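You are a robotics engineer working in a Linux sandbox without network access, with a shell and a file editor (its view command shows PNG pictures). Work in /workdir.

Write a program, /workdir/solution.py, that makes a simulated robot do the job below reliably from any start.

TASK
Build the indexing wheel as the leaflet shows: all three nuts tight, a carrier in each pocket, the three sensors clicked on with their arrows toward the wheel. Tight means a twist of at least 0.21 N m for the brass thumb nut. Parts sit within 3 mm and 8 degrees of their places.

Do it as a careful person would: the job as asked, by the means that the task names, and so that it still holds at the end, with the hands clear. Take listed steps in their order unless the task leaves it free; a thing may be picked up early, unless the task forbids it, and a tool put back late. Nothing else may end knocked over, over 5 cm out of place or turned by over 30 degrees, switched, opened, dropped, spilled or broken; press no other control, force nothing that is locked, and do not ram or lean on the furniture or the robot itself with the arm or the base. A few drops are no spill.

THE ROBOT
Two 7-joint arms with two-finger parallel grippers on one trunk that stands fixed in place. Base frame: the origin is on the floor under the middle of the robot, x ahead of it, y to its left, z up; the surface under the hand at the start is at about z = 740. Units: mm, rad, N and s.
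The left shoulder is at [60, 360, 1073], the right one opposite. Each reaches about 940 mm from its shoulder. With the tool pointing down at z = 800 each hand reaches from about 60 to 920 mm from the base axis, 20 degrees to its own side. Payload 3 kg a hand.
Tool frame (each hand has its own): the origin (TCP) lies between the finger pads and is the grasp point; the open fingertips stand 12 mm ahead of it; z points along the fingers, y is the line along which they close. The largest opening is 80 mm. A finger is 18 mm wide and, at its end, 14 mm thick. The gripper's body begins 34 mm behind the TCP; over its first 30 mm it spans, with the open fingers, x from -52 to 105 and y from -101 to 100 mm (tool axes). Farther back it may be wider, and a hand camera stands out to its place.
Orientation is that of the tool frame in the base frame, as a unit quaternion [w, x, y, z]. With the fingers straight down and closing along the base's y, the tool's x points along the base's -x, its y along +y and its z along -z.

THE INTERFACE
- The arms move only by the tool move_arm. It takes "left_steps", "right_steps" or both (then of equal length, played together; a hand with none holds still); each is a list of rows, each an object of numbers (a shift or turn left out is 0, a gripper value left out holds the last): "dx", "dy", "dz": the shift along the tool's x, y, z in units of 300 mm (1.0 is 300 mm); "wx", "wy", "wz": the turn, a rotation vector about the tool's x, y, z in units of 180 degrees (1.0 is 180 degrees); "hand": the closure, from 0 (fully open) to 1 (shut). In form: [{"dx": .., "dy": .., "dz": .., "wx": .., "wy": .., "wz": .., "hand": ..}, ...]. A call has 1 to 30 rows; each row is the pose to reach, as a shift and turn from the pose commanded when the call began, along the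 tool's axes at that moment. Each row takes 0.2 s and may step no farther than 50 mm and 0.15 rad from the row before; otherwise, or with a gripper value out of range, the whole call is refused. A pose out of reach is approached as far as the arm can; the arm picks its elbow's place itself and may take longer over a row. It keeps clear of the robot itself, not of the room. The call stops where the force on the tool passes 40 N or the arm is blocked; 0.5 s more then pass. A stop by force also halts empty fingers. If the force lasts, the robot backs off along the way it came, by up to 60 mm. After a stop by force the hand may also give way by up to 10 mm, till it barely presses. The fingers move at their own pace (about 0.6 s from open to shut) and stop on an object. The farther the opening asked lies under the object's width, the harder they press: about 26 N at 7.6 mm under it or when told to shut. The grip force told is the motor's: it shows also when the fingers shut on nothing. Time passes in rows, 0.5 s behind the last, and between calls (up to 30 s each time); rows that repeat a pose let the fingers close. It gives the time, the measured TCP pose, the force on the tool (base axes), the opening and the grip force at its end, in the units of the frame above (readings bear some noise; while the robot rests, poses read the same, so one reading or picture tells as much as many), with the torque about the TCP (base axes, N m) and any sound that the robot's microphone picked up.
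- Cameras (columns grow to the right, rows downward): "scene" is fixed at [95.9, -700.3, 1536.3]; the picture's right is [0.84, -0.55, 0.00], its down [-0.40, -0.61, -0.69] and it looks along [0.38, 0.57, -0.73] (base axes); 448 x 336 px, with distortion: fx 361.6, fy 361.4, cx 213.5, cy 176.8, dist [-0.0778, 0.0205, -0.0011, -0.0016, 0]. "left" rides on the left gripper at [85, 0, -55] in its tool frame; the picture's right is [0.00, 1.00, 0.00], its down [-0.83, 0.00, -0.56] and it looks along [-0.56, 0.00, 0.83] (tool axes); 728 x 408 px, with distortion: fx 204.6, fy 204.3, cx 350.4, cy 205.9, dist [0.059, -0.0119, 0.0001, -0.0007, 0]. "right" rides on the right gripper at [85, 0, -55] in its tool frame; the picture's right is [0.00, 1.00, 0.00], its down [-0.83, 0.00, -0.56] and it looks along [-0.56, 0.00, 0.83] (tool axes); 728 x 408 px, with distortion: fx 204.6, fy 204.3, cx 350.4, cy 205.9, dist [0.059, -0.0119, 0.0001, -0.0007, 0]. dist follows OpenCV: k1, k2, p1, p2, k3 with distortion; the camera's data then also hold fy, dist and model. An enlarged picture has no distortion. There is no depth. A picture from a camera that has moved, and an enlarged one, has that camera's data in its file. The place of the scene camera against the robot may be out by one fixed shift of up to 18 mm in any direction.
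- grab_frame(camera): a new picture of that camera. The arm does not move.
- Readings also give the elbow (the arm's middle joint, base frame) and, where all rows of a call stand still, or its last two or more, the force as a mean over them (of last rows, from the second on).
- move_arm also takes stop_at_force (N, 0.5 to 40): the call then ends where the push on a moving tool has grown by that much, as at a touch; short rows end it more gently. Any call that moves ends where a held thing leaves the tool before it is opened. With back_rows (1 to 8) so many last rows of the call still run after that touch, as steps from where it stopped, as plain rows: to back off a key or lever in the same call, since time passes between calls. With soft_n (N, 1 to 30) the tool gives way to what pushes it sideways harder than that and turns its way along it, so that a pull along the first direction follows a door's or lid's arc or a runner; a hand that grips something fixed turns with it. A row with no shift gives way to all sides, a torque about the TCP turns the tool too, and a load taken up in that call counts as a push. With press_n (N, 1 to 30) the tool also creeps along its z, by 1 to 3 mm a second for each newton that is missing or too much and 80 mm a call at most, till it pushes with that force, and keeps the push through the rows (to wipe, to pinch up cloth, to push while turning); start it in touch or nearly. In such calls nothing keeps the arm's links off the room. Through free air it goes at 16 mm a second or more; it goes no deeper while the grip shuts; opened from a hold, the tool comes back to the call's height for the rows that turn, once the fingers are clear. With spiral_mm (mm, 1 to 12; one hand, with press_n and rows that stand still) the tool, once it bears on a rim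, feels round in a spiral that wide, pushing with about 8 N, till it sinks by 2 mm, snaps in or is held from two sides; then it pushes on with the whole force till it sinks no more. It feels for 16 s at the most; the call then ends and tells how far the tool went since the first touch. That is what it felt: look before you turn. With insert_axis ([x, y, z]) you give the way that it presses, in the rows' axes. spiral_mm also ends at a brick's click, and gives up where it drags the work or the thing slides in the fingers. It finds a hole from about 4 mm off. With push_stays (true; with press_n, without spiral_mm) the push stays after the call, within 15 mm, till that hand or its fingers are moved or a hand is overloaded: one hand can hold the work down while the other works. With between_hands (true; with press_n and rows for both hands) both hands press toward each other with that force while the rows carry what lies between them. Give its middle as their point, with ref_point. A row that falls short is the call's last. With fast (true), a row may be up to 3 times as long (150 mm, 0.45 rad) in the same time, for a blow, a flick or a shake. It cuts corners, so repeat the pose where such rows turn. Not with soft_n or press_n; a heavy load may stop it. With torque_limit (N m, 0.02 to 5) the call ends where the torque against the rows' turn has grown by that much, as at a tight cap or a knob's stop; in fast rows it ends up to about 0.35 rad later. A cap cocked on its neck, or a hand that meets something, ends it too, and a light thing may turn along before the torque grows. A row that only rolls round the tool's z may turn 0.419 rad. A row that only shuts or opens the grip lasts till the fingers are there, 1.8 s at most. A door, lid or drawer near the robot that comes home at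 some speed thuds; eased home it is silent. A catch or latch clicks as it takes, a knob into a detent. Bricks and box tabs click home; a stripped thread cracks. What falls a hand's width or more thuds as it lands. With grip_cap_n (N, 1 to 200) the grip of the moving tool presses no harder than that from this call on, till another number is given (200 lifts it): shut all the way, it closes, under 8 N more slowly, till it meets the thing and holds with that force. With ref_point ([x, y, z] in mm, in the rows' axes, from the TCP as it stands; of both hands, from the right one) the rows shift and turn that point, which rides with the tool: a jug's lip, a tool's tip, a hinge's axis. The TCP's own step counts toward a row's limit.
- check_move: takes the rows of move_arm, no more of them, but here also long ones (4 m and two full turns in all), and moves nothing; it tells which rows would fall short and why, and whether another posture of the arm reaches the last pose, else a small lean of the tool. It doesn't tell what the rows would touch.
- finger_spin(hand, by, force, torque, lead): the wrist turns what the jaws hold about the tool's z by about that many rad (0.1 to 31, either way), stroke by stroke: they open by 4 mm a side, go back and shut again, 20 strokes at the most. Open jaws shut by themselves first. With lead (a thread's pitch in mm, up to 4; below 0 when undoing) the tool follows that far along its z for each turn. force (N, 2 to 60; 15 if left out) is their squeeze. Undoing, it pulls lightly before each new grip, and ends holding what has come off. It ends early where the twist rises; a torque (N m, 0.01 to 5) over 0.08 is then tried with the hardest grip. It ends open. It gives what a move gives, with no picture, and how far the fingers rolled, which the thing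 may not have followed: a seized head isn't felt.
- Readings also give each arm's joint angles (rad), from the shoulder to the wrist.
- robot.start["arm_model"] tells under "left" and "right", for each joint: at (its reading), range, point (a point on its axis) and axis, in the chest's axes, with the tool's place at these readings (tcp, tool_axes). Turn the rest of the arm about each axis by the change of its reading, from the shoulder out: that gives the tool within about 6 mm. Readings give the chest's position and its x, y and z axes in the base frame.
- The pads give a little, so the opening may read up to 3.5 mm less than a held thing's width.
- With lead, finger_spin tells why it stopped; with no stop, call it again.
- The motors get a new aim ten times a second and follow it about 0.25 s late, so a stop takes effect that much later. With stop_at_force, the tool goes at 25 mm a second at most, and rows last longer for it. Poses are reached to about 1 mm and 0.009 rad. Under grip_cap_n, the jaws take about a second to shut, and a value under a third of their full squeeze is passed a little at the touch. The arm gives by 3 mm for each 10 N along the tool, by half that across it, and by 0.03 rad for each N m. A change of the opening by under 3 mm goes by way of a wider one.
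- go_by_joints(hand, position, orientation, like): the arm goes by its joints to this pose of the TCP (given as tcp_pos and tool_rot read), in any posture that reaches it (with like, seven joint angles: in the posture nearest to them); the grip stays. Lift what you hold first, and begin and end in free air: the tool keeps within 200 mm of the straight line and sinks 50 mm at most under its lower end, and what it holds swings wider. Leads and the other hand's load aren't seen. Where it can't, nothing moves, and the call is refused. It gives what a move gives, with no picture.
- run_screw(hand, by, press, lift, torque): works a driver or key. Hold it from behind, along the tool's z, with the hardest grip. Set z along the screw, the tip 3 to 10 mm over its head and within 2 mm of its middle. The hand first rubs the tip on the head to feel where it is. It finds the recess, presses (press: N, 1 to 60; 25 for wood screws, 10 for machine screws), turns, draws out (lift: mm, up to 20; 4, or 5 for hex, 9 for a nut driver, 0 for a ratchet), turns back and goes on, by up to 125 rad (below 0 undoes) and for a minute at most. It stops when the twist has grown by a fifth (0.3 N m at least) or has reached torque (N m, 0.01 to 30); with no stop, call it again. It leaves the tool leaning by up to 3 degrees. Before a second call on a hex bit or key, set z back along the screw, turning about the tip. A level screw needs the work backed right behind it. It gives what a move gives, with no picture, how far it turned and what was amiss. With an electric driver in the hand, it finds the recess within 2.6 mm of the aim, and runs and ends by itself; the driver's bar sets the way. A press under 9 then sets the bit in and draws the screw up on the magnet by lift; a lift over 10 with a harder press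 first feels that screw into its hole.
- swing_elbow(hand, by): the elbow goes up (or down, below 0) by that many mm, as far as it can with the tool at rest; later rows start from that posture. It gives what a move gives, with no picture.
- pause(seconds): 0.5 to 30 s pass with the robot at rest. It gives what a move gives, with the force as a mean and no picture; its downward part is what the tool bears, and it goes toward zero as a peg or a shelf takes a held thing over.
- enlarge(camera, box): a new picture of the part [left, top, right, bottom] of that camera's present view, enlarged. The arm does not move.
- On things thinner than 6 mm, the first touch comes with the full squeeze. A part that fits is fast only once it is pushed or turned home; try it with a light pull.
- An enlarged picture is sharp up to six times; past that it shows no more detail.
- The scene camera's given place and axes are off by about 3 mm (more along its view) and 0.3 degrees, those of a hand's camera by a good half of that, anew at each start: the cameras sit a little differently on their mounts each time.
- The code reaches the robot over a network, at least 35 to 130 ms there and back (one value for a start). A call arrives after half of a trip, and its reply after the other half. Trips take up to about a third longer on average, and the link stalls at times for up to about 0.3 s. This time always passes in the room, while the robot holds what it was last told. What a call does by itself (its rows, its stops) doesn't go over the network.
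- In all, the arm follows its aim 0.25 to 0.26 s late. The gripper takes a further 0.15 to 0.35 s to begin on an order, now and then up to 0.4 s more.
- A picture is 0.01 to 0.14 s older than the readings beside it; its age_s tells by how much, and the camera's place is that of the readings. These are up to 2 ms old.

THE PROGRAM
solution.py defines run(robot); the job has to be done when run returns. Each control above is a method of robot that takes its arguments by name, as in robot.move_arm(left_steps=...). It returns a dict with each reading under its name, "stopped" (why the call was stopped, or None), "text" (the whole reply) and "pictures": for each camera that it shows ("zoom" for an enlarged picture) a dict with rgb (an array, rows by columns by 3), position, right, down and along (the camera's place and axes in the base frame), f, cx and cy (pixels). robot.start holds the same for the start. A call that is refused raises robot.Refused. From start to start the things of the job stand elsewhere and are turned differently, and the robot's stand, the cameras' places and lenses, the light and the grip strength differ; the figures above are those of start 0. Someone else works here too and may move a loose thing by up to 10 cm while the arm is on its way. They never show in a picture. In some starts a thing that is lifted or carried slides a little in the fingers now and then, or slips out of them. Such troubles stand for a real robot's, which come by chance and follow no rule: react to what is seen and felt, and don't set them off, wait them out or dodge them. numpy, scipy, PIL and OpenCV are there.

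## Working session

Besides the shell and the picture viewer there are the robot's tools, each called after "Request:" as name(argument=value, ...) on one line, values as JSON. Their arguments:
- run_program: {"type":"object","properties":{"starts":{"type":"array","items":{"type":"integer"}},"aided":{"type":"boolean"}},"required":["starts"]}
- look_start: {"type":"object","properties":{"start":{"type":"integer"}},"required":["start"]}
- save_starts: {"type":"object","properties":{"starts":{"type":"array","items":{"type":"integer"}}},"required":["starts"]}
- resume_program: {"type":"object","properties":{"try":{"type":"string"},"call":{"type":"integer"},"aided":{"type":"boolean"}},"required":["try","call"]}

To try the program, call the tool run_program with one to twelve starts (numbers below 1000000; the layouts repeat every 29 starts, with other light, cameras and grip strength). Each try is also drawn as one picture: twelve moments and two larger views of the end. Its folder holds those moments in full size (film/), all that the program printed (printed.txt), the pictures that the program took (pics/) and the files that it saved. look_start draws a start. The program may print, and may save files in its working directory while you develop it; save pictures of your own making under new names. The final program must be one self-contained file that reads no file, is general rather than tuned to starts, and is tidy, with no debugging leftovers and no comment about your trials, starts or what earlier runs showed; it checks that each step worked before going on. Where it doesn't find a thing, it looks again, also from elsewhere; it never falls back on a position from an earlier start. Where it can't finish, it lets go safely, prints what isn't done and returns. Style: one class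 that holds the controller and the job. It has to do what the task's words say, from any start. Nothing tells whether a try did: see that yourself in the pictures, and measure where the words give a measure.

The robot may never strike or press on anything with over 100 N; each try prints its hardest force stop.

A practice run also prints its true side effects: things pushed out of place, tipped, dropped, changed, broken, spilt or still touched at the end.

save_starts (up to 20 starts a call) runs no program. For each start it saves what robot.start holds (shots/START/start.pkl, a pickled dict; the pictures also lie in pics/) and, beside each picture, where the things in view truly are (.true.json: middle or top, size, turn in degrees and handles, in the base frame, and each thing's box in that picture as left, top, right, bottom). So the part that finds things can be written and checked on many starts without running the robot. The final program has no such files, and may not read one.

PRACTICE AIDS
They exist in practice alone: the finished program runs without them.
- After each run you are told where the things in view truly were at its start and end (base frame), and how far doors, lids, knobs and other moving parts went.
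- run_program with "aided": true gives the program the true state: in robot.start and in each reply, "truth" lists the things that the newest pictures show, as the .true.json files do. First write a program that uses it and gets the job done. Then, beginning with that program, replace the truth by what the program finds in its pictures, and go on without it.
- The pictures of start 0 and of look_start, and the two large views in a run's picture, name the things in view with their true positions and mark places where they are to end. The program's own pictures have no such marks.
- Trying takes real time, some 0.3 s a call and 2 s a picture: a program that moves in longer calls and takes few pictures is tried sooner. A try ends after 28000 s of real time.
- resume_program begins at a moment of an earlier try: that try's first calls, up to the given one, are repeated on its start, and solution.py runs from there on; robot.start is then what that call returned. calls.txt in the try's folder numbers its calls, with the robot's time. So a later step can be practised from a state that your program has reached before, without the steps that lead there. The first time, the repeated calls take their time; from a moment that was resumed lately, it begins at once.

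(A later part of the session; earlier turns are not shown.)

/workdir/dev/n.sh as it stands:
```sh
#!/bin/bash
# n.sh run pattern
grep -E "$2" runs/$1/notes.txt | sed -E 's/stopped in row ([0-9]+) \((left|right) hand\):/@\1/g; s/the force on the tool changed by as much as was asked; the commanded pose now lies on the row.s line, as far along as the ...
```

Request:
run_program(starts=[29,30,33,34,35,39,44,46,48,50,54,57])

```text
start 29: the program ran to its end; ended at 1729 s after 1188 calls; force stops 0; side effects: none; picture: runs/026_start29/film.png
truly, at the start (base frame, mm): white spacer middle [320.0, 278.0, 748.0], turned 74.0 degrees; white spacer middle [400.0, 444.0, 748.0], turned 84.0 degrees; white spacer middle [341.0, -154.0, 748.0], turned 139.0 degrees; white spacer middle [279.0, 319.0, 748.0], turned 119.0 degrees; curved guide rail middle [430.0, -167.0, 745.0], turned 139.0 degrees; curved guide rail middle [420.0, 260.0, 745.0], turned -176.0 degrees; green thrust ring middle [291.0, -59.0, 745.0], turned 26.0 degrees; purple star wheel middle [521.0, 226.0, 748.0], turned 175.0 degrees; purple star wheel middle [526.0, 417.0, 748.0], turned 37.0 degrees; steel clamp collar middle [398.0, 365.0, 744.0], turned -117.0 degrees; white test carrier middle [457.0, -285.0, 763.0], turned 7.0 degrees; white test carrier middle [339.0, -414.0, 763.0], turned -157.0 degrees; white test carrier middle [664.0, -369.0, 763.0], turned -152.0 degrees; white test carrier middle [510.0, -437.0, 763.0], turned -42.0 degrees; brass thumb nut middle [303.0, -224.0, 748.0], turned -178.0 degrees; brass thumb nut middle [318.0, 209.0, 748.0], turned -79.0 degrees
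truly, at the end (base frame, mm): white spacer middle [496.0, -47.0, 794.0], turned 44.0 degrees; white spacer middle [496.0, 86.0, 794.0], turned 23.0 degrees; white spacer middle [403.0, -46.0, 794.0], turned 119.0 degrees; white spacer middle [403.0, 86.0, 794.0], turned 105.0 degrees; curved guide rail middle [449.0, -54.0, 807.0], turned -90.0 degrees; curved guide rail middle [450.0, 94.0, 807.0], turned 90.0 degrees; green thrust ring middle [449.0, 19.0, 791.0], turned 126.0 degrees; purple star wheel middle [450.0, 20.0, 821.0], turned 179.0 degrees; purple star wheel middle [450.0, 20.0, 804.0], turned -1.0 degrees; steel clamp collar middle [450.0, 19.0, 833.0], turned -161.0 degrees; white test carrier middle [499.0, 20.0, 809.0], turned 8.0 degrees; white test carrier middle [402.0, 20.0, 809.0], turned -52.0 degrees; white test carrier middle [449.0, -29.0, 809.0], turned -107.0 degrees; white test carrier middle [449.0, 67.0, 809.0], turned 18.0 degrees; brass thumb nut middle [403.0, 86.0, 820.0], turned -167.0 degrees; brass thumb nut middle [496.0, -46.0, 820.0], turned -110.0 degrees
Stopped: row 1 steps farther than a row can; nothing moved. Not done: scanner
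fitted 19 sim 1729 real 2767 ['#6SPIRAL', '#12SPIRAL', '#13SPIRAL', '#13AGAIN', '#14SPIRAL', '#15AGAIN', '#16SHIFT', '#16EXAMINE', '#18SHIFT', '#18EXAMINE', '#18REMARK', '#18TROUBLE', '#18EXAMINE', '#18SHIFT', '#18EXAMINE', '#19REMARK', '#19TROUBLE', '#19REMARK', '#19REMARK', '#19TROUBLE']

start 30: the program ran to its end; ended at 1244 s after 907 calls; force stops 0; side effects: none; picture: runs/026_start30/film.png
truly, at the start (base frame, mm): white spacer middle [384.0, -255.0, 748.0], turned -2.0 degrees; white spacer middle [294.0, 43.0, 748.0], turned -69.0 degrees; white spacer middle [284.0, -323.0, 748.0], turned 62.0 degrees; white spacer middle [450.0, 159.0, 748.0], turned -112.0 degrees; curved guide rail middle [426.0, -159.0, 745.0], turned 130.0 degrees; curved guide rail middle [360.0, 206.0, 745.0], turned -96.0 degrees; purple star wheel middle [560.0, 246.0, 748.0], turned 127.0 degrees; purple star wheel middle [624.0, 418.0, 748.0], turned -164.0 degrees; steel clamp collar middle [292.0, 110.0, 744.0], turned -56.0 degrees; white test carrier middle [313.0, -150.0, 763.0], turned -179.0 degrees; white test carrier middle [367.0, -372.0, 763.0], turned 164.0 degrees; white test carrier middle [495.0, -377.0, 763.0], turned 102.0 degrees; white test carrier middle [631.0, -250.0, 763.0], turned -94.0 degrees; brass thumb nut middle [366.0, -309.0, 748.0], turned 116.0 degrees; brass thumb nut middle [344.0, 320.0, 748.0], turned 90.0 degrees; brass thumb nut middle [424.0, 329.0, 748.0], turned 98.0 degrees
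truly, at the end (base frame, mm): white spacer middle [402.0, -46.0, 794.0], turned -17.0 degrees; white spacer middle [496.0, -46.0, 794.0], turned -158.0 degrees; white spacer middle [403.0, 86.0, 794.0], turned 92.0 degrees; white spacer middle [496.0, 86.0, 794.0], turned -22.0 degrees; curved guide rail middle [449.0, -54.0, 807.0], turned -90.0 degrees; curved guide rail middle [450.0, 94.0, 807.0], turned 90.0 degrees; purple star wheel middle [449.0, 20.0, 804.0], turned 89.0 degrees; purple star wheel middle [449.0, 20.0, 821.0], turned 178.0 degrees; steel clamp collar middle [449.0, 21.0, 833.0], turned -74.0 degrees; white test carrier middle [450.0, 69.0, 809.0], turned -164.0 degrees; white test carrier middle [497.0, 20.0, 809.0], turned 179.0 degrees; white test carrier middle [449.0, -28.0, 809.0], turned 148.0 degrees; white test carrier middle [400.0, 21.0, 809.0], turned -4.0 degrees; brass thumb nut middle [495.0, -47.0, 820.0], turned 131.0 degrees; brass thumb nut middle [449.0, 20.0, 845.0], turned -24.0 degrees; brass thumb nut middle [403.0, 87.0, 820.0], turned 33.0 degrees
fitted 20 sim 1244 real 2094 ['#13SPIRAL', '#15SPIRAL', '#15AGAIN']

start 33: the program ran to its end; ended at 1434 s after 1013 calls; force stops 0; side effects: none; picture: runs/026_start33/film.png
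truly, at the start (base frame, mm): white spacer middle [497.0, -143.0, 748.0], turned -54.0 degrees; white spacer middle [321.0, 68.0, 748.0], turned 113.0 degrees; white spacer middle [521.0, -268.0, 748.0], turned 106.0 degrees; white spacer middle [604.0, 208.0, 748.0], turned 29.0 degrees; curved guide rail middle [491.0, -404.0, 745.0], turned 110.0 degrees; curved guide rail middle [496.0, 216.0, 745.0], turned 84.0 degrees; green thrust ring middle [367.0, 319.0, 745.0], turned -38.0 degrees; purple star wheel middle [475.0, 453.0, 748.0], turned -29.0 degrees; purple star wheel middle [697.0, 363.0, 748.0], turned -25.0 degrees; steel clamp collar middle [372.0, 256.0, 744.0], turned -147.0 degrees; white test carrier middle [343.0, -247.0, 763.0], turned -67.0 degrees; white test carrier middle [635.0, -331.0, 763.0], turned -145.0 degrees; white test carrier middle [281.0, -125.0, 763.0], turned 127.0 degrees; white test carrier middle [486.0, -215.0, 763.0], turned -136.0 degrees; brass thumb nut middle [423.0, -170.0, 748.0], turned 137.0 degrees; brass thumb nut middle [325.0, -7.0, 748.0], turned -5.0 degrees
truly, at the end (base frame, mm): white spacer middle [545.0, -47.0, 794.0], turned -55.0 degrees; white spacer middle [546.0, 86.0, 794.0], turned 128.0 degrees; white spacer middle [452.0, -46.0, 794.0], turned 64.0 degrees; white spacer middle [453.0, 87.0, 794.0], turned 72.0 degrees; curved guide rail middle [499.0, 94.0, 807.0], turned 90.0 degrees; curved guide rail middle [499.0, -53.0, 807.0], turned -90.0 degrees; green thrust ring middle [499.0, 20.0, 791.0], turned -69.0 degrees; purple star wheel middle [499.0, 21.0, 821.0], turned 178.0 degrees; purple star wheel middle [499.0, 21.0, 804.0], turned -92.0 degrees; steel clamp collar middle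 [499.0, 21.0, 833.0], turned -163.0 degrees; white test carrier middle [452.0, 21.0, 809.0], turned -8.0 degrees; white test carrier middle [499.0, -28.0, 809.0], turned -99.0 degrees; white test carrier middle [548.0, 20.0, 809.0], turned 97.0 degrees; white test carrier middle [499.0, 69.0, 809.0], turned -106.0 degrees; brass thumb nut middle [545.0, -46.0, 820.0], turned 100.0 degrees; brass thumb nut middle [453.0, 87.0, 820.0], turned 29.0 degrees
fitted 20 sim 1434 real 2355 ['#3TROUBLE', '#4TROUBLE', '#7SPIRAL', '#12SHIFT', '#12EXAMINE', '#13SPIRAL', '#13AGAIN', '#14SPIRAL', '#17SPIRAL', '#18SPIRAL']

start 34: the program ran to its end; ended at 1722 s after 1193 calls; force stops 0; side effects: none; picture: runs/026_start34/film.png
truly, at the start (base frame, mm): white spacer middle [454.0, -311.0, 748.0], turned -122.0 degrees; white spacer middle [304.0, -15.0, 748.0], turned 79.0 degrees; white spacer middle [574.0, -262.0, 748.0], turned 163.0 degrees; white spacer middle [338.0, 77.0, 748.0], turned -69.0 degrees; curved guide rail middle [442.0, -133.0, 745.0], turned -80.0 degrees; curved guide rail middle [358.0, 203.0, 745.0], turned -136.0 degrees; green thrust ring middle [468.0, 271.0, 745.0], turned -78.0 degrees; purple star wheel middle [579.0, 234.0, 748.0], turned -65.0 degrees; purple star wheel middle [565.0, 412.0, 748.0], turned 136.0 degrees; steel clamp collar middle [347.0, 416.0, 744.0], turned -95.0 degrees; white test carrier middle [534.0, -317.0, 763.0], turned -85.0 degrees; white test carrier middle [618.0, -180.0, 763.0], turned 161.0 degrees; white test carrier middle [637.0, -278.0, 763.0], turned -57.0 degrees; white test carrier middle [557.0, -121.0, 763.0], turned 1.0 degrees; brass thumb nut middle [327.0, -263.0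, 748.0], turned 159.0 degrees; brass thumb nut middle [338.0, 296.0, 748.0], turned 84.0 degrees
truly, at the end (base frame, mm): white spacer middle [546.0, -47.0, 794.0], turned 28.0 degrees; white spacer middle [453.0, 86.0, 794.0], turned -121.0 degrees; white spacer middle [545.0, 86.0, 794.0], turned -54.0 degrees; curved guide rail middle [499.0, -54.0, 807.0], turned -90.0 degrees; curved guide rail middle [499.0, 94.0, 807.0], turned 90.0 degrees; green thrust ring middle [499.0, 20.0, 791.0], turned -112.0 degrees; purple star wheel middle [499.0, 20.0, 821.0], turned -91.0 degrees; purple star wheel middle [499.0, 20.0, 804.0], turned 89.0 degrees; steel clamp collar middle [500.0, 20.0, 833.0], turned -139.0 degrees; white test carrier middle [548.0, 19.0, 809.0], turned -69.0 degrees; white test carrier middle [500.0, -29.0, 809.0], turned -167.0 degrees; white test carrier middle [500.0, 68.0, 809.0], turned -12.0 degrees; white test carrier middle [452.0, 20.0, 809.0], turned 61.0 degrees; brass thumb nut middle [499.0, 20.0, 845.0], turned -59.0 degrees; brass thumb nut middle [546.0, -47.0, 820.0], turned 35.0 degrees; brass thumb nut middle [453.0, 86.0, 820.0], turned 9.0 degrees
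fitted 20 sim 1722 real 2699 ['#5SHIFT', '#11TROUBLE', '#11SHIFT', '#12REMARK', '#12TROUBLE', '#12EXAMINE', '#12REMARK', '#12TROUBLE', '#12EXAMINE', '#12SHIFT', '#12EXAMINE', '#12SHIFT', '#12TROUBLE', '#12EXAMINE', '#12SHIFT', '#12EXAMINE', '#13SPIRAL', '#15SPIRAL', '#15AGAIN', '#15SPIRAL']

start 35: the program ran to its end; ended at 1349 s after 975 calls; force stops 0; side effects: none; picture: runs/026_start35/film.png
truly, at the start (base frame, mm): white spacer middle [599.0, -198.0, 748.0], turned 38.0 degrees; white spacer middle [295.0, 299.0, 748.0], turned -69.0 degrees; white spacer middle [410.0, -118.0, 748.0], turned -25.0 degrees; white spacer middle [303.0, 181.0, 748.0], turned -112.0 degrees; curved guide rail middle [577.0, -135.0, 745.0], turned -77.0 degrees; curved guide rail middle [473.0, 430.0, 745.0], turned 177.0 degrees; green thrust ring middle [309.0, 36.0, 745.0], turned -61.0 degrees; purple star wheel middle [432.0, 247.0, 748.0], turned 4.0 degrees; purple star wheel middle [585.0, 354.0, 748.0], turned 93.0 degrees; steel clamp collar middle [408.0, 422.0, 744.0], turned -13.0 degrees; white test carrier middle [403.0, -295.0, 763.0], turned 41.0 degrees; white test carrier middle [733.0, -327.0, 763.0], turned -127.0 degrees; white test carrier middle [536.0, -380.0, 763.0], turned 157.0 degrees; white test carrier middle [325.0, -309.0, 763.0], turned -117.0 degrees; brass thumb nut middle [345.0, -380.0, 748.0], turned 34.0 degrees; brass thumb nut middle [316.0, 227.0, 748.0], turned 24.0 degrees
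truly, at the end (base frame, mm): white spacer middle [454.0, -45.0, 794.0], turned 36.0 degrees; white spacer middle [546.0, -45.0, 794.0], turned -23.0 degrees; white spacer middle [546.0, 87.0, 794.0], turned -36.0 degrees; curved guide rail middle [499.0, -52.0, 807.0], turned -90.0 degrees; curved guide rail middle [499.0, 95.0, 807.0], turned 90.0 degrees; purple star wheel middle [499.0, 21.0, 804.0], turned -1.0 degrees; purple star wheel middle [499.0, 21.0, 821.0], turned 88.0 degrees; steel clamp collar middle [499.0, 21.0, 833.0], turned -63.0 degrees; white test carrier middle [547.0, 21.0, 809.0], turned 42.0 degrees; white test carrier middle [500.0, -27.0, 809.0], turned -82.0 degrees; white test carrier middle [500.0, 70.0, 809.0], turned -142.0 degrees; white test carrier middle [451.0, 22.0, 809.0], turned -42.0 degrees; brass thumb nut middle [499.0, 21.0, 845.0], turned -127.0 degrees; brass thumb nut middle [453.0, 88.0, 820.0], turned -7.0 degrees; brass thumb nut middle [546.0, -45.0, 820.0], turned -9.0 degrees; orange photo eye middle [405.0, 51.0, 802.0], turned -90.0 degrees
fitted 20 sim 1349 real 2207 ['#5DRAG', '#7TROUBLE', '#7EXAMINE', '#12SHIFT', '#12EXAMINE', '#13SPIRAL', '#15SPIRAL']

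start 39: the program ran to its end; ended at 2414 s after 1586 calls; force stops 0; side effects: iw puck0 on the floor; picture: runs/026_start39/film.png
truly, at the start (base frame, mm): white spacer middle [433.0, -246.0, 748.0], turned 113.0 degrees; white spacer middle [343.0, 87.0, 748.0], turned -110.0 degrees; white spacer middle [373.0, -284.0, 748.0], turned 12.0 degrees; white spacer middle [287.0, 55.0, 748.0], turned -59.0 degrees; curved guide rail middle [662.0, -103.0, 745.0], turned -172.0 degrees; curved guide rail middle [449.0, 256.0, 745.0], turned 2.0 degrees; green thrust ring middle [363.0, 290.0, 745.0], turned 3.0 degrees; purple star wheel middle [582.0, 242.0, 748.0], turned 22.0 degrees; purple star wheel middle [511.0, 402.0, 748.0], turned 86.0 degrees; steel clamp collar middle [700.0, 310.0, 744.0], turned -63.0 degrees; white test carrier middle [302.0, -144.0, 763.0], turned -71.0 degrees; white test carrier middle [611.0, -291.0, 763.0], turned -34.0 degrees; white test carrier middle [415.0, -165.0, 763.0], turned -161.0 degrees; white test carrier middle [579.0, -196.0, 763.0], turned 66.0 degrees; brass thumb nut middle [378.0, -360.0, 748.0], turned -97.0 degrees; brass thumb nut middle [355.0, 174.0, 748.0], turned 81.0 degrees
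truly, at the end (base frame, mm): white spacer middle [547.0, -46.0, 794.0], turned 127.0 degrees; white spacer middle [454.0, 86.0, 794.0], turned -157.0 degrees; white spacer middle [453.0, -47.0, 794.0], turned 24.0 degrees; white spacer middle [547.0, 86.0, 794.0], turned -16.0 degrees; curved guide rail middle [499.0, -53.0, 807.0], turned -90.0 degrees; curved guide rail middle [500.0, 94.0, 807.0], turned 90.0 degrees; green thrust ring middle [500.0, 20.0, 791.0], turned -24.0 degrees; purple star wheel middle [500.0, 20.0, 821.0], turned -1.0 degrees; purple star wheel middle [500.0, 20.0, 804.0], turned -1.0 degrees; steel clamp collar middle [500.0, 20.0, 833.0], turned -98.0 degrees; white test carrier middle [-109.0, -425.0, 18.0], turned 21.0 degrees; white test carrier middle [500.0, -28.0, 809.0], turned 12.0 degrees; white test carrier middle [548.0, 20.0, 809.0], turned -175.0 degrees; white test carrier middle [500.0, 69.0, 809.0], turned 96.0 degrees; brass thumb nut middle [546.0, -46.0, 820.0], turned -85.0 degrees; brass thumb nut middle [454.0, 87.0, 820.0], turned 28.0 degrees
Stopped: no carrier is to be seen. Not done: carrier, sensor, sensor, scanner
fitted 16 sim 2414 real 3422 ['#5DRAG', '#7TROUBLE', '#7EXAMINE', '#12SHIFT', '#12EXAMINE', '#13REMARK', '#13TROUBLE', '#13EXAMINE', '#13EXAMINE', '#13EXAMINE', '#13EXAMINE', '#13EXAMINE', '#13EXAMINE', '#13EXAMINE', '#13EXAMINE', '#13EXAMINE', '#13EXAMINE', '#13EXAMINE', '#13EXAMINE', '#13EXAMINE']

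start 44: the program ran to its end; ended at 1399 s after 961 calls; force stops 1, the hardest at 40 N; side effects: none; picture: runs/026_start44/film.png
truly, at the start (base frame, mm): white spacer middle [332.0, -230.0, 748.0], turned -114.0 degrees; white spacer middle [347.0, 25.0, 748.0], turned 72.0 degrees; white spacer middle [349.0, -325.0, 748.0], turned -40.0 degrees; white spacer middle [331.0, 109.0, 748.0], turned 167.0 degrees; curved guide rail middle [556.0, -204.0, 745.0], turned -158.0 degrees; curved guide rail middle [395.0, 201.0, 745.0], turned 159.0 degrees; green thrust ring middle [656.0, 0.0, 745.0], turned -16.0 degrees; purple star wheel middle [572.0, 220.0, 748.0], turned -83.0 degrees; purple star wheel middle [546.0, 413.0, 748.0], turned 81.0 degrees; steel clamp collar middle [300.0, 425.0, 744.0], turned -68.0 degrees; white test carrier middle [311.0, -39.0, 763.0], turned 169.0 degrees; white test carrier middle [419.0, -248.0, 763.0], turned 0.0 degrees; white test carrier middle [528.0, -352.0, 763.0], turned 162.0 degrees; white test carrier middle [664.0, -279.0, 763.0], turned 121.0 degrees; brass thumb nut middle [339.0, -126.0, 748.0], turned 32.0 degrees; brass thumb nut middle [348.0, 350.0, 748.0], turned -70.0 degrees
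truly, at the end (base frame, mm): white spacer middle [546.0, -47.0, 794.0], turned -10.0 degrees; white spacer middle [546.0, 86.0, 794.0], turned -144.0 degrees; curved guide rail middle [500.0, -55.0, 807.0], turned -90.0 degrees; curved guide rail middle [499.0, 93.0, 807.0], turned 90.0 degrees; green thrust ring middle [499.0, 19.0, 791.0], turned -114.0 degrees; purple star wheel middle [499.0, 19.0, 821.0], turned -92.0 degrees; purple star wheel middle [499.0, 19.0, 804.0], turned -1.0 degrees; steel clamp collar middle [500.0, 19.0, 833.0], turned -105.0 degrees; white test carrier middle [499.0, 67.0, 809.0], turned 171.0 degrees; white test carrier middle [547.0, 19.0, 809.0], turned -1.0 degrees; white test carrier middle [499.0, -28.0, 809.0], turned -153.0 degrees; white test carrier middle [452.0, 20.0, 809.0], turned 106.0 degrees; brass thumb nut middle [546.0, -47.0, 820.0], turned 7.0 degrees; brass thumb nut middle [499.0, 19.0, 845.0], turned 169.0 degrees; brass thumb nut middle [453.0, 86.0, 820.0], turned -173.0 degrees; orange photo eye middle [405.0, 49.0, 802.0], turned -90.0 degrees
fitted 20 sim 1399 real 2385 ['#9SPIRAL', '#11SHIFT', '#12SPIRAL', '#13SPIRAL', '#13AGAIN', '#13SPIRAL', '#14SPIRAL', '#18SHIFT', '#18EXAMINE']

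start 46: the program ran to its end; ended at 1459 s after 1022 calls; force stops 0; side effects: none; picture: runs/026_start46/film.png
truly, at the start (base frame, mm): white spacer middle [588.0, -114.0, 748.0], turned 37.0 degrees; white spacer middle [391.0, 275.0, 748.0], turned -120.0 degrees; white spacer middle [406.0, -136.0, 748.0], turned 97.0 degrees; white spacer middle [537.0, 169.0, 748.0], turned 177.0 degrees; curved guide rail middle [303.0, -222.0, 745.0], turned -72.0 degrees; curved guide rail middle [432.0, 171.0, 745.0], turned -87.0 degrees; green thrust ring middle [300.0, 292.0, 745.0], turned 10.0 degrees; purple star wheel middle [585.0, 283.0, 748.0], turned -89.0 degrees; purple star wheel middle [439.0, 400.0, 748.0], turned 72.0 degrees; steel clamp collar middle [468.0, 290.0, 744.0], turned -135.0 degrees; white test carrier middle [289.0, -1.0, 763.0], turned 79.0 degrees; white test carrier middle [467.0, -262.0, 763.0], turned 173.0 degrees; white test carrier middle [384.0, -302.0, 763.0], turned -112.0 degrees; white test carrier middle [610.0, -339.0, 763.0], turned -150.0 degrees; brass thumb nut middle [499.0, -131.0, 748.0], turned 79.0 degrees; brass thumb nut middle [282.0, 69.0, 748.0], turned -142.0 degrees
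truly, at the end (base frame, mm): white spacer middle [496.0, -46.0, 794.0], turned 143.0 degrees; white spacer middle [496.0, 86.0, 794.0], turned -90.0 degrees; white spacer middle [403.0, -46.0, 794.0], turned 88.0 degrees; curved guide rail middle [450.0, 94.0, 807.0], turned 90.0 degrees; curved guide rail middle [449.0, -54.0, 807.0], turned -91.0 degrees; purple star wheel middle [450.0, 20.0, 821.0], turned -92.0 degrees; purple star wheel middle [449.0, 20.0, 804.0], turned -2.0 degrees; steel clamp collar middle [450.0, 20.0, 833.0], turned -162.0 degrees; white test carrier middle [497.0, 19.0, 809.0], turned 80.0 degrees; white test carrier middle [449.0, -26.0, 809.0], turned -158.0 degrees; white test carrier middle [450.0, 68.0, 809.0], turned -69.0 degrees; white test carrier middle [402.0, 21.0, 809.0], turned -60.0 degrees; brass thumb nut middle [496.0, -46.0, 820.0], turned 49.0 degrees; brass thumb nut middle [403.0, 87.0, 820.0], turned 169.0 degrees; brass thumb nut middle [450.0, 20.0, 845.0], turned 49.0 degrees; orange photo eye middle [356.0, 50.0, 802.0], turned -90.0 degrees
fitted 20 sim 1459 real 2389 ['#5SHIFT', '#7SPIRAL', '#8TROUBLE', '#12SHIFT', '#12EXAMINE', '#13SPIRAL', '#14SPIRAL', '#18SHIFT', '#18EXAMINE', '#19SPIRAL']

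start 48: the program ran to its end; ended at 1437 s after 1008 calls; force stops 0; side effects: none; picture: runs/026_start48/film.png
truly, at the start (base frame, mm): white spacer middle [564.0, -207.0, 748.0], turned -89.0 degrees; white spacer middle [460.0, 355.0, 748.0], turned -90.0 degrees; white spacer middle [314.0, -35.0, 748.0], turned 10.0 degrees; white spacer middle [390.0, 463.0, 748.0], turned 172.0 degrees; curved guide rail middle [445.0, -440.0, 745.0], turned 64.0 degrees; curved guide rail middle [656.0, 18.0, 745.0], turned 179.0 degrees; green thrust ring middle [326.0, 25.0, 745.0], turned 168.0 degrees; purple star wheel middle [583.0, 215.0, 748.0], turned -60.0 degrees; purple star wheel middle [582.0, 410.0, 748.0], turned -76.0 degrees; steel clamp collar middle [300.0, 372.0, 744.0], turned -121.0 degrees; white test carrier middle [514.0, -280.0, 763.0], turned -137.0 degrees; white test carrier middle [390.0, -191.0, 763.0], turned 176.0 degrees; white test carrier middle [465.0, -210.0, 763.0], turned -167.0 degrees; white test carrier middle [648.0, -162.0, 763.0], turned -132.0 degrees; brass thumb nut middle [550.0, -440.0, 748.0], turned 94.0 degrees; brass thumb nut middle [448.0, 225.0, 748.0], turned -118.0 degrees
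truly, at the end (base frame, mm): white spacer middle [454.0, 86.0, 794.0], turned -96.0 degrees; white spacer middle [546.0, 86.0, 794.0], turned -74.0 degrees; white spacer middle [546.0, -46.0, 794.0], turned -8.0 degrees; curved guide rail middle [500.0, 94.0, 807.0], turned 90.0 degrees; curved guide rail middle [500.0, -54.0, 807.0], turned -90.0 degrees; purple star wheel middle [500.0, 20.0, 804.0], turned -92.0 degrees; purple star wheel middle [500.0, 20.0, 821.0], turned -92.0 degrees; steel clamp collar middle [500.0, 19.0, 833.0], turned -165.0 degrees; white test carrier middle [500.0, -29.0, 809.0], turned -107.0 degrees; white test carrier middle [548.0, 20.0, 809.0], turned 161.0 degrees; white test carrier middle [501.0, 67.0, 809.0], turned -137.0 degrees; white test carrier middle [453.0, 20.0, 809.0], turned -150.0 degrees; brass thumb nut middle [453.0, 86.0, 820.0], turned 125.0 degrees; brass thumb nut middle [546.0, -46.0, 820.0], turned -172.0 degrees; brass thumb nut middle [500.0, 20.0, 845.0], turned -6.0 degrees; orange photo eye middle [406.0, -10.0, 802.0], turned -90.0 degrees
fitted 20 sim 1437 real 2356 ['#2TROUBLE', '#5DRAG', '#5SHIFT', '#10REMARK', '#10TROUBLE', '#11TROUBLE', '#12SPIRAL', '#19SPIRAL']

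start 50: the program ran to its end; ended at 1362 s after 1029 calls; force stops 0; side effects: none; picture: runs/026_start50/film.png
truly, at the start (base frame, mm): white spacer middle [379.0, -207.0, 748.0], turned 75.0 degrees; white spacer middle [358.0, 100.0, 748.0], turned -63.0 degrees; white spacer middle [465.0, -239.0, 748.0], turned -100.0 degrees; white spacer middle [436.0, 438.0, 748.0], turned 2.0 degrees; curved guide rail middle [323.0, -50.0, 745.0], turned 27.0 degrees; curved guide rail middle [499.0, 222.0, 745.0], turned -6.0 degrees; green thrust ring middle [360.0, 302.0, 745.0], turned -155.0 degrees; purple star wheel middle [616.0, 229.0, 748.0], turned -76.0 degrees; purple star wheel middle [542.0, 365.0, 748.0], turned -179.0 degrees; steel clamp collar middle [336.0, 471.0, 744.0], turned 10.0 degrees; white test carrier middle [684.0, -311.0, 763.0], turned -101.0 degrees; white test carrier middle [450.0, -342.0, 763.0], turned 34.0 degrees; white test carrier middle [547.0, -401.0, 763.0], turned -25.0 degrees; white test carrier middle [359.0, -288.0, 763.0], turned -131.0 degrees; brass thumb nut middle [604.0, -135.0, 748.0], turned 27.0 degrees; brass thumb nut middle [368.0, 394.0, 748.0], turned 31.0 degrees
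truly, at the end (base frame, mm): white spacer middle [546.0, -46.0, 794.0], turned -85.0 degrees; white spacer middle [545.0, 87.0, 794.0], turned -58.0 degrees; curved guide rail middle [499.0, -53.0, 807.0], turned -90.0 degrees; curved guide rail middle [499.0, 95.0, 807.0], turned 90.0 degrees; purple star wheel middle [499.0, 21.0, 821.0], turned -91.0 degrees; purple star wheel middle [499.0, 21.0, 804.0], turned 179.0 degrees; steel clamp collar middle [499.0, 21.0, 833.0], turned -130.0 degrees; white test carrier middle [451.0, 20.0, 809.0], turned -11.0 degrees; white test carrier middle [500.0, 69.0, 809.0], turned 87.0 degrees; white test carrier middle [498.0, -27.0, 809.0], turned 20.0 degrees; white test carrier middle [548.0, 21.0, 809.0], turned -132.0 degrees; brass thumb nut middle [499.0, 21.0, 845.0], turned -53.0 degrees; brass thumb nut middle [545.0, -46.0, 820.0], turned -22.0 degrees; brass thumb nut middle [453.0, 87.0, 820.0], turned -32.0 degrees; orange photo eye middle [405.0, 51.0, 802.0], turned -90.0 degrees; orange photo eye middle [405.0, -9.0, 802.0], turned -90.0 degrees
fitted 20 sim 1362 real 2543 ['#5SHIFT', '#7SPIRAL', '#13SPIRAL', '#13AGAIN', '#14SPIRAL', '#14AGAIN', '#19AGAIN']

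start 54: the program ran to its end; ended at 1289 s after 935 calls; force stops 1, the hardest at 40 N; side effects: none; picture: runs/026_start54/film.png
truly, at the start (base frame, mm): white spacer middle [395.0, 148.0, 748.0], turned -86.0 degrees; white spacer middle [388.0, 32.0, 748.0], turned -167.0 degrees; white spacer middle [386.0, -30.0, 748.0], turned -129.0 degrees; white spacer middle [382.0, 91.0, 748.0], turned 85.0 degrees; curved guide rail middle [418.0, -148.0, 745.0], turned 98.0 degrees; curved guide rail middle [489.0, 214.0, 745.0], turned 29.0 degrees; green thrust ring middle [487.0, 388.0, 745.0], turned -29.0 degrees; purple star wheel middle [649.0, 233.0, 748.0], turned -172.0 degrees; purple star wheel middle [616.0, 382.0, 748.0], turned 179.0 degrees; steel clamp collar middle [806.0, 340.0, 744.0], turned 92.0 degrees; white test carrier middle [543.0, -274.0, 763.0], turned -62.0 degrees; white test carrier middle [662.0, -312.0, 763.0], turned 78.0 degrees; white test carrier middle [368.0, -272.0, 763.0], turned -58.0 degrees; white test carrier middle [438.0, -268.0, 763.0], turned -145.0 degrees; brass thumb nut middle [406.0, -358.0, 748.0], turned 62.0 degrees; brass thumb nut middle [377.0, 339.0, 748.0], turned -86.0 degrees
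truly, at the end (base frame, mm): white spacer middle [596.0, 87.0, 794.0], turned -41.0 degrees; white spacer middle [596.0, -46.0, 794.0], turned 103.0 degrees; white spacer middle [504.0, 86.0, 794.0], turned -174.0 degrees; white spacer middle [503.0, -47.0, 794.0], turned 112.0 degrees; curved guide rail middle [550.0, -54.0, 807.0], turned -90.0 degrees; curved guide rail middle [550.0, 94.0, 807.0], turned 90.0 degrees; green thrust ring middle [550.0, 20.0, 791.0], turned -69.0 degrees; purple star wheel middle [550.0, 20.0, 821.0], turned 179.0 degrees; purple star wheel middle [550.0, 20.0, 804.0], turned 179.0 degrees; steel clamp collar middle [550.0, 20.0, 833.0], turned 61.0 degrees; white test carrier middle [551.0, -28.0, 809.0], turned -32.0 degrees; white test carrier middle [502.0, 20.0, 809.0], turned 78.0 degrees; white test carrier middle [597.0, 19.0, 809.0], turned -58.0 degrees; white test carrier middle [551.0, 68.0, 809.0], turned -116.0 degrees; brass thumb nut middle [596.0, -46.0, 820.0], turned 57.0 degrees; brass thumb nut middle [550.0, 20.0, 845.0], turned 153.0 degrees
fitted 20 sim 1289 real 2104 ['#8SPIRAL', '#13SPIRAL', '#15SPIRAL', '#15AGAIN', '#15SPIRAL', '#18SHIFT', '#18EXAMINE']

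start 57: the program ran to its end; ended at 1315 s after 938 calls; force stops 0; side effects: none; picture: runs/026_start57/film.png
truly, at the start (base frame, mm): white spacer middle [638.0, -279.0, 748.0], turned 177.0 degrees; white spacer middle [387.0, 266.0, 748.0], turned 41.0 degrees; white spacer middle [350.0, -30.0, 748.0], turned -48.0 degrees; white spacer middle [330.0, 454.0, 748.0], turned -71.0 degrees; curved guide rail middle [390.0, -444.0, 745.0], turned 93.0 degrees; curved guide rail middle [378.0, 204.0, 745.0], turned -74.0 degrees; green thrust ring middle [443.0, 333.0, 745.0], turned -68.0 degrees; purple star wheel middle [549.0, 231.0, 748.0], turned -88.0 degrees; purple star wheel middle [599.0, 402.0, 748.0], turned -172.0 degrees; steel clamp collar middle [305.0, 106.0, 744.0], turned 15.0 degrees; white test carrier middle [419.0, -194.0, 763.0], turned 67.0 degrees; white test carrier middle [311.0, -336.0, 763.0], turned -24.0 degrees; white test carrier middle [492.0, -337.0, 763.0], turned 18.0 degrees; white test carrier middle [701.0, -215.0, 763.0], turned 2.0 degrees; brass thumb nut middle [295.0, -35.0, 748.0], turned -24.0 degrees; brass thumb nut middle [353.0, 392.0, 748.0], turned -105.0 degrees
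truly, at the end (base frame, mm): white spacer middle [452.0, -45.0, 794.0], turned 161.0 degrees; white spacer middle [546.0, 87.0, 794.0], turned 69.0 degrees; white spacer middle [546.0, -44.0, 794.0], turned 42.0 degrees; curved guide rail middle [500.0, 95.0, 807.0], turned 90.0 degrees; curved guide rail middle [499.0, -52.0, 807.0], turned -90.0 degrees; purple star wheel middle [499.0, 22.0, 804.0], turned -91.0 degrees; purple star wheel middle [499.0, 22.0, 821.0], turned 178.0 degrees; steel clamp collar middle [500.0, 21.0, 833.0], turned 18.0 degrees; white test carrier middle [548.0, 21.0, 809.0], turned 51.0 degrees; white test carrier middle [452.0, 21.0, 809.0], turned 51.0 degrees; white test carrier middle [499.0, 69.0, 809.0], turned 63.0 degrees; white test carrier middle [499.0, -26.0, 809.0], turned 32.0 degrees; brass thumb nut middle [499.0, 22.0, 845.0], turned -87.0 degrees; brass thumb nut middle [546.0, -45.0, 820.0], turned -165.0 degrees; brass thumb nut middle [453.0, 88.0, 820.0], turned -53.0 degrees; orange photo eye middle [405.0, 52.0, 802.0], turned -90.0 degrees
fitted 20 sim 1315 real 2289 ['#3SHIFT', '#12SPIRAL', '#14SPIRAL', '#15SPIRAL']
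```

```bash
cd /workdir; dev/n.sh 026_start29 '#1[89] ' 200 | grep -vE 'replate|above|stock' | head -70
```

```text
c893 v143 #18 SHIFT sensor 8.89 right lean -0.30 -0.30 [ 515. -350. 740.] 1.00
c897 v144 #18 pick sensor right [ 679.81 -178.05] [0.11 0.31] 0.92
c900 v144 #18 grip 16.90 17.80 [-0.82 -0.96 -0.72]
c902 v145 #18 hold [-0.83 0.07 0.13] [ 0.76 3.53 -0.69] 1.00
c930 v150 #18 EXAMINE sensor [ 514.33 -349.46 740. ] 4 [ 514.41 -350. 740. ] [((0.88), (0.23), [0, 0, 1], [0.0, 0.0]), ((0.88), (0.0), [0, 0, -1], [-0.0, -0.0]), ((0.87), (0.0), [0, 0, -1], [0.0, 0.0]
c930 v150 #18 plan sensor right 4.16 -0.00 -0.00
c934 v151 #18 pick sensor right [ 514.41 -350. ] [-0.13 0.22] 1.00
c937 v151 #18 grip 16.90 17.80 [-0.48 -0.72 -0.5 ]
c939 v152 #18 hold [-1.27 0.07 0.52] [ 0.31 12.78 -2.12] 0.82
c940 v152 #18 REMARK @12 the held thing left the tool heard: thud | @12 the held thing left the tool
c940 v152 #18 TROUBLE the sensor slipped out of the fingers [436. 13.4 899.1]
c971 v159 #18 EXAMINE sensor [ 473.16 -151.49 740. ] 4 [ 473.12 -151.46 740. ] [((0.84), (0.0), [0, 0, -1], [0.0, -0.0]), ((0.81), (0.0), [0, 0, -1], [-0.0, 0.0]), ((0.8), (0.22), [0, 0, 1], [0.0, 0.0
c971 v159 #18 SHIFT sensor 3.69 right lean -0.00 -0.00 [ 515. -350. 740.] 1.00
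c975 v160 #18 pick sensor right [ 473.12 -151.46] [ 0.01 -0.21] 0.86
c978 v160 #18 grip 21.20 21.40 [ 0.67 -0.54 -0.3 ]
c980 v161 #18 hold [ 0.51 -0.03 -0.48] [ 7.65 26.2 -5.31] 0.89
c1008 v166 #18 EXAMINE sensor [ 515.67 -348.4 740. ] 4 [ 515.86 -348.64 740. ] [((0.86), (0.0), [0, 0, -1], [0.0, -0.0]), ((0.85), (0.0), [0, 0, -1], [-0.0, 0.0]), ((0.83), (0.23), [0, 0, 1], [0.0, 0.
c1008 v166 #18 plan sensor right 9.23 -0.52 -0.00
c1012 v167 #18 pick sensor right [ 515.86 -348.64] [ 0.02 -0.04] 1.00
c1015 v167 #18 grip 17.00 17.80 [ 0.01 -0.42 -1.1 ]
c1017 v168 #18 hold [ 0.42 0.07 -0.08] [0.44 8.87 0.83] 0.98
c1025 v170 #18 hold [ 0.39 0.04 -0.07] [-2.04 2.27 2.06] 1.00
c1028 v170 #18 lower [-0.91 0.31 0.76] [-0.6 -2.4 2. ] @2 TOUCH
c1030 v171 #18 hold [ 0.02 0. -0. ] [ 0.93 2.1 -2.63] 1.00
c1030 v171 #18 miss [-1.06 0.41 0.77] [ 6.73 -2.68]
c1031 v171 #18 press [-0.86 0.33 -0.03] [-2.7 1.3 2.3] @6 TOUCH
c1032 v171 #18 pull [0. 0. 0.] [-3.3 1.4 1.2] @3 TOUCH
c1038 v172 #18 inspect [0.23 0.24] 0.00 1.00
c1038 v172 #19 plan scanner left 7.51 -2.48 -0.00
c1041 v172 #19 REMARK @1 the arm was blocked (forearm on something outside) the left forearm leant on something, up to 44 N | stops so far: 1 | @1 the arm was blocked (forearm on something outside)
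c1041 v172 #19 TROUBLE the arm was stopped on its way [ 659.5 349.6 1220.2]
c1042 v172 #19 REMARK None the left forearm leant on something, up to 5 N | stops so far: 1
c1045 v172 #19 settle 0.83 [-1.44 -0.75 2.33] [-1.31 -0.9 2.03] 79.60
c1046 v172 #19 settle 0.83 [-1.31 -0.9 2.03] [-1.23 -1.15 1.67] 59.60
c1047 v172 #19 settle 0.83 [-1.23 -1.15 1.67] [-1.23 -1.19 1.62] 52.70
c1050 v173 #19 plan scanner left 13.95 2.24 -1.57
c1051 v173 #19 REMARK None left hand out of reach, approached as far as the arm can: row 10 (row 10: the arm would meet the other arm; short by 2.0 mm and 0.052 rad) | stops so far: 1
c1051 v173 #19 TROUBLE row 1 steps farther than a row can; nothing moved [ 279.8 -323.4 988.5]
c1055 v173 #19 settle 0.83 [-1.42 -0.76 2.29] [-1.24 -1.1 1.73] 62.90
c1056 v173 #19 settle 0.83 [-1.24 -1.1 1.73] [-1.23 -1.17 1.65] 56.10
c1057 v173 #19 settle 0.83 [-1.23 -1.17 1.65] [-1.23 -1.22 1.58] 50.80
c1060 v174 #19 plan scanner left 22.63 -2.47 -0.00
c1061 v174 #19 REMARK None left hand out of reach, approached as far as the arm can: row 9 (row 9: the arm would meet the other arm; short by 9.0 mm and 0.122 rad) | stops so far: 1
c1061 v174 #19 TROUBLE it found no way there; nothing moved [ 276. -332.4 971.1]
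c1065 v174 #19 settle 0.83 [-1.44 -0.74 2.33] [-1.31 -0.9 2.03] 79.10
c1066 v174 #19 settle 0.83 [-1.31 -0.9 2.03] [-1.23 -1.15 1.68] 58.40
c1067 v174 #19 settle 0.83 [-1.23 -1.15 1.68] [-1.23 -1.19 1.63] 58.10
c1070 v175 #19 plan scanner left 28.90 2.24 -1.57
c1071 v175 #19 REMARK None left hand out of reach, approached as far as the arm can: row 11 (row 11: the arm would meet the other arm; short by 7.0 mm and 0.175 rad) | stops so far: 1
c1071 v175 #19 TROUBLE row 1 steps farther than a row can; nothing moved [ 280.1 -323.7 988.5]
c1075 v175 #19 settle 0.83 [-1.43 -0.76 2.3 ] [-1.3 -0.91 2.02] 79.70
c1076 v175 #19 settle 0.83 [-1.3 -0.91 2.02] [-1.23 -1.15 1.67] 56.50
c1077 v175 #19 settle 0.83 [-1.23 -1.15 1.67] [-1.23 -1.19 1.62] 54.90
c1080 v176 #19 plan scanner left 37.25 -2.48 -0.00
c1081 v176 #19 REMARK None left hand out of reach, approached as far as the arm can: row 9 (row 9: the arm would meet the other arm; short by 9.0 mm and 0.122 rad) | stops so far: 1
c1081 v176 #19 TROUBLE it found no way there; nothing moved [ 276. -331.6 971.9]
c1085 v176 #19 settle 0.83 [-1.46 -0.73 2.36] [-1.32 -0.89 2.04] 80.80
c1086 v176 #19 settle 0.83 [-1.32 -0.89 2.04] [-1.23 -1.15 1.68] 55.40
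c1087 v176 #19 settle 0.83 [-1.23 -1.15 1.68] [-1.23 -1.19 1.62] 56.90
c1090 v177 #19 plan scanner left 43.77 2.24 -1.57
c1091 v177 #19 REMARK None left hand out of reach, approached as far as the arm can: row 10 (row 10: the arm would meet the other arm; short by 2.0 mm and 0.052 rad) | stops so far: 1
c1091 v177 #19 TROUBLE row 1 steps farther than a row can; nothing moved [ 279.8 -322.8 987.1]
c1095 v177 #19 settle 0.83 [-1.43 -0.76 2.3 ] [-1.3 -0.91 2.01] 79.50
c1096 v177 #19 settle 0.83 [-1.3 -0.91 2.01] [-1.23 -1.15 1.67] 58.50
c1097 v177 #19 settle 0.83 [-1.23 -1.15 1.67] [-1.23 -1.19 1.61] 53.70
c1100 v178 #19 plan scanner left 52.69 -2.47 -0.00
c1101 v178 #19 REMARK None left hand out of reach, approached as far as the arm can: row 9 (row 9: the arm would meet the other arm; short by 8.0 mm and 0.122 rad) | stops so far: 1
c1101 v178 #19 TROUBLE it found no way there; nothing moved [ 275.6 -332.7 972. ]
c1105 v178 #19 settle 0.83 [-1.46 -0.73 2.36] [-1.32 -0.89 2.05] 79.70
c1106 v178 #19 settle 0.83 [-1.32 -0.89 2.05] [-1.23 -1.15 1.67] 58.00
```

```bash
cd /workdir && dev/n.sh 026_start39 '#13 ' 200 | grep -vE 'replate|above|stock' | head -14;  dev/n.sh 026_start34 '#1[12] ' 220 | grep -vE 'replate|above|stock|settle' | head -50
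```

```text
c778 v115 #13 plan carrier right 4.34 1.05 0.53
c784 v116 #13 pick carrier right [ 301.76 -143.6 ] [-0.11 -0.48] 0.76
c787 v116 #13 grip 31.90 31.80 [ 0.15 -0.22 0.2 ]
c789 v117 #13 hold [-0. -0.12 -0.17] [0.5 4.64 0. ] 0.79
c790 v117 #13 REMARK @9 the held thing left the tool heard: thud, thud, thud | @9 the held thing left the tool
c790 v117 #13 TROUBLE the carrier slipped out of the fingers [434.2 -33.4 919.7]
c821 v124 #13 EXAMINE carrier [335.57 13.38 740. ] 4 [351.02 -7.35 760.18] [((0.13), (0.0), [-1, 0, 0], [-0.3, 0.9]), ((0.13), (0.0), [-1, 0, 0], [0.4, -0.9]), ((0.12), (0.0), [0, 0, -1], [-0.0, -0.0]
c840 v129 #13 settle 0.21 [-0.17 0.39 0.29] [ 0.14 0.38 -0.02] -336.60
c849 v131 #13 settle 0.21 [ 0.61 0.23 -0.48] [ 0.26 0.2 -0.14] -333.70
c856 v133 #13 EXAMINE carrier [ 628.27 -293.58 740. ] 4 [ 618.18 -289.09 786. ] [((0.17), (0.0), [0, 0, -1], [0.0, -0.0]), ((0.16), (0.0), [0, 0, -1], [0.0, 0.0]), ((0.16), (0.0), [0, 0, -1], [0.0, 0.
c859 v133 #13 settle 0.56 [0.13 0.49 0.64] [0.46 0.41 0.29] -252.70
c872 v136 #13 settle 0.63 [ 1.05 0.26 -0.18] [0.63 0.26 0.23] -249.80
c875 v137 #13 EXAMINE carrier [450.76 9.9 785.7 ] 4 [445.56 7.32 785.7 ] [((0.13), (0.0), [0, 0, 1], [0.0, 0.0]), ((0.13), (0.0), [0, 0, 1], [0.0, 0.0]), ((0.13), (0.0), [-1, 0, 0], [-0.0, 1.0]), ((0.
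c878 v137 #13 settle 0.32 [-0.33 0.56 0.68] [0.03 0.46 0.29] -330.40
c547 v91 #11 plan collar left 5.10 -2.09 -1.57
c551 v92 #11 pick collar left [ 325.88 -261.78] [2.23 0.58] 0.29
c551 v92 #11 TROUBLE the collar is no longer where it was [ 325. -260. 809.5]
c557 v93 #11 SHIFT collar 4.32 left lean 0.15 0.15 [435. 329.95 740. ] 1.00
c564 v94 #11 pick collar left [346.59 416.19] [ 0.67 -0.08] 1.00
c567 v94 #11 grip 26.70 27.90 [-0.26 0.09 -0.21]
c569 v95 #11 hold [-0. 0.16 0.08] [-1.22 0.63 -0. ] 0.96
c584 v96 #11 plan collar left 3.90 -1.05 -1.57
c590 v97 #11 pick collar left [434.69 330.15] [0.35 0.15] 0.98
c593 v97 #11 grip 26.90 27.90 [-0.23 0.2 0.2 ]
c595 v98 #11 hold [ 0.04 0.17 -0.16] [-0.59 1.21 -0. ] 1.00
c603 v100 #11 hold [ 0.08 -0.02 -0.05] [ 2.48 0.94 -0. ] 1.00
c606 v100 #11 lower [0.32 0.02 0.25] [-0.7 -0.7 -0.1] @5 TOUCH
c608 v101 #11 hold [-0.15 0.01 0.06] [-2.12 -4.35 -0. ] 0.91
c608 v101 #11 miss [0.32 0.09 0.19] [-1.62 0.34]
c613 v102 #11 inspect [ 0.39 -0.13] 0.00 0.90
c613 v102 #12 plan nut left 5.08 -1.62 -1.31
c617 v103 #12 pick nut left [ 327.1 -262.87] [ 0.54 -0.39] 0.79
c620 v103 #12 grip 28.00 29 [1.06 0.86 0.6 ]
c622 v104 #12 hold [ 0.48 0.3 -0.41] [-13.63 39.42 13.02] 0.87
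c623 v104 #12 REMARK @8 the held thing left the tool @8 the held thing left the tool
c623 v104 #12 TROUBLE the nut slipped out of the fingers [ 393.3 -146.5 890.6]
c654 v111 #12 EXAMINE nut [ 326.99 -263.58 740. ] 4 [ 327.18 -263.48 740. ] [((0.87), (0.0), [0, 0, 1], [0.0, 0.0]), ((0.86), (0.0), [0, 0, 1], [0.0, 0.0]), ((0.86), (0.0), [0, 0, 1], [0.0, 0.0]), ((0.85), (0.0), [0, 0, 
c654 v111 #12 plan nut left 10.10 -2.41 -1.83
c658 v112 #12 pick nut left [ 327.18 -263.48] [ 0.02 -0.29] 0.89
c661 v112 #12 grip 27.30 29 [-2.01 -0.93 -0.1 ]
c663 v113 #12 hold [ 0.05 -0.02 0.52] [ 6.17 3.21 -33.32] 0.81
c664 v113 #12 REMARK @8 the held thing left the tool @8 the held thing left the tool
c664 v113 #12 TROUBLE the nut slipped out of the fingers [ 397.6 -151. 889.8]
c696 v120 #12 EXAMINE nut [ 269.14 -167.14 740. ] 4 [ 278.39 -177.42 754.61] [((0.56), (0.0), [-1, 0, 0], [-0.6, 0.8]), ((0.27), (0.0), [0, 0, 1], [0.0, 0.0]), ((0.27), (0.0), [0, 0, 1], [0.0, 0.0]), ((0.26), (0.0), [0, 
c696 v120 #12 SHIFT nut 4.88 left lean -0.00 -0.00 [467.55 332.86 754.61] 0.00
c701 v121 #12 pick nut left [ 278.39 -177.42] [-0.37 0.59] 0.59
c704 v121 #12 grip 16.00 16.00 [-0.25 0.62 -0.71]
c747 v126 #12 EXAMINE nut [475.69 330.62 740. ] 4 [468.08 333.48 754.61] [((0.53), (0.0), [-1, 0, 0], [0.9, -0.4]), ((0.28), (0.0), [0, 0, 1], [0.0, 0.0]), ((0.27), (0.0), [0, 0, 1], [0.0, 0.0]), ((0.27), (0.0), [0, 0, -
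c747 v126 #12 SHIFT nut 11.69 left lean 0.78 -0.52 [435.96 329.84 743.95] 0.99
c753 v127 #12 pick nut left [468.08 333.48] [ 1.04 -0.58] 0.53
c753 v127 #12 TROUBLE the nut is no longer where it was [481. 329.2 814.6]
c788 v132 #12 EXAMINE nut [475.25 330.82 740. ] 4 [467.87 333.5 754.61] [((0.54), (0.0), [-1, 0, 0], [0.9, -0.4]), ((0.28), (0.0), [0, 0, 1], [0.0, 0.0]), ((0.27), (0.0), [0, 0, 1], [0.0, 0.0]), ((0.27), (0.0), [0, 0, -1
c788 v132 #12 SHIFT nut 21.74 left lean 0.78 -0.52 [435.96 329.83 743.95] 0.99
c794 v133 #12 pick nut left [467.87 333.5 ] [ 1.3 -0.25] 0.56
c797 v133 #12 grip 27.20 29.61 [ 0.74 -0. 0.49]
c841 v138 #12 EXAMINE nut [435.61 330.02 740. ] 4 [435.92 330.18 740. ] [((0.84), (0.0), [0, 0, 1], [0.0, 0.0]), ((0.83), (0.0), [0, 0, 1], [0.0, 0.0]), ((0.83), (0.0), [0, 0, 1], [0.0, 0.0]), ((0.83), (0.0), [0, 0, 1], 
c841 v138 #12 plan nut left 3.85 -0.77 -1.31
c848 v139 #12 pick nut left [435.92 330.18] [0.5 0.02] 0.97
c851 v139 #12 grip 27.20 29 [-0.11 0.01 -0.3 ]
c853 v140 #12 hold [0.4 0.25 0.08] [-15.11 16.46 -23.49] 0.87
c861 v142 #12 hold [ 0.2 0.04 -0.17] [ -2.54 -1.36 -47.57] 0.91
c864 v142 #12 lower [-0.09 -0.32 8.17] [ 0.1 -0.3 0.3] @2 TOUCH
c866 v143 #12 hold [-0.24 0.03 0.38] [ -3.45 3.83 -47.07] 0.94
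c866 v143 #12 miss [-0.5 -0.24 7.79] [-4.87 -2.61]
```

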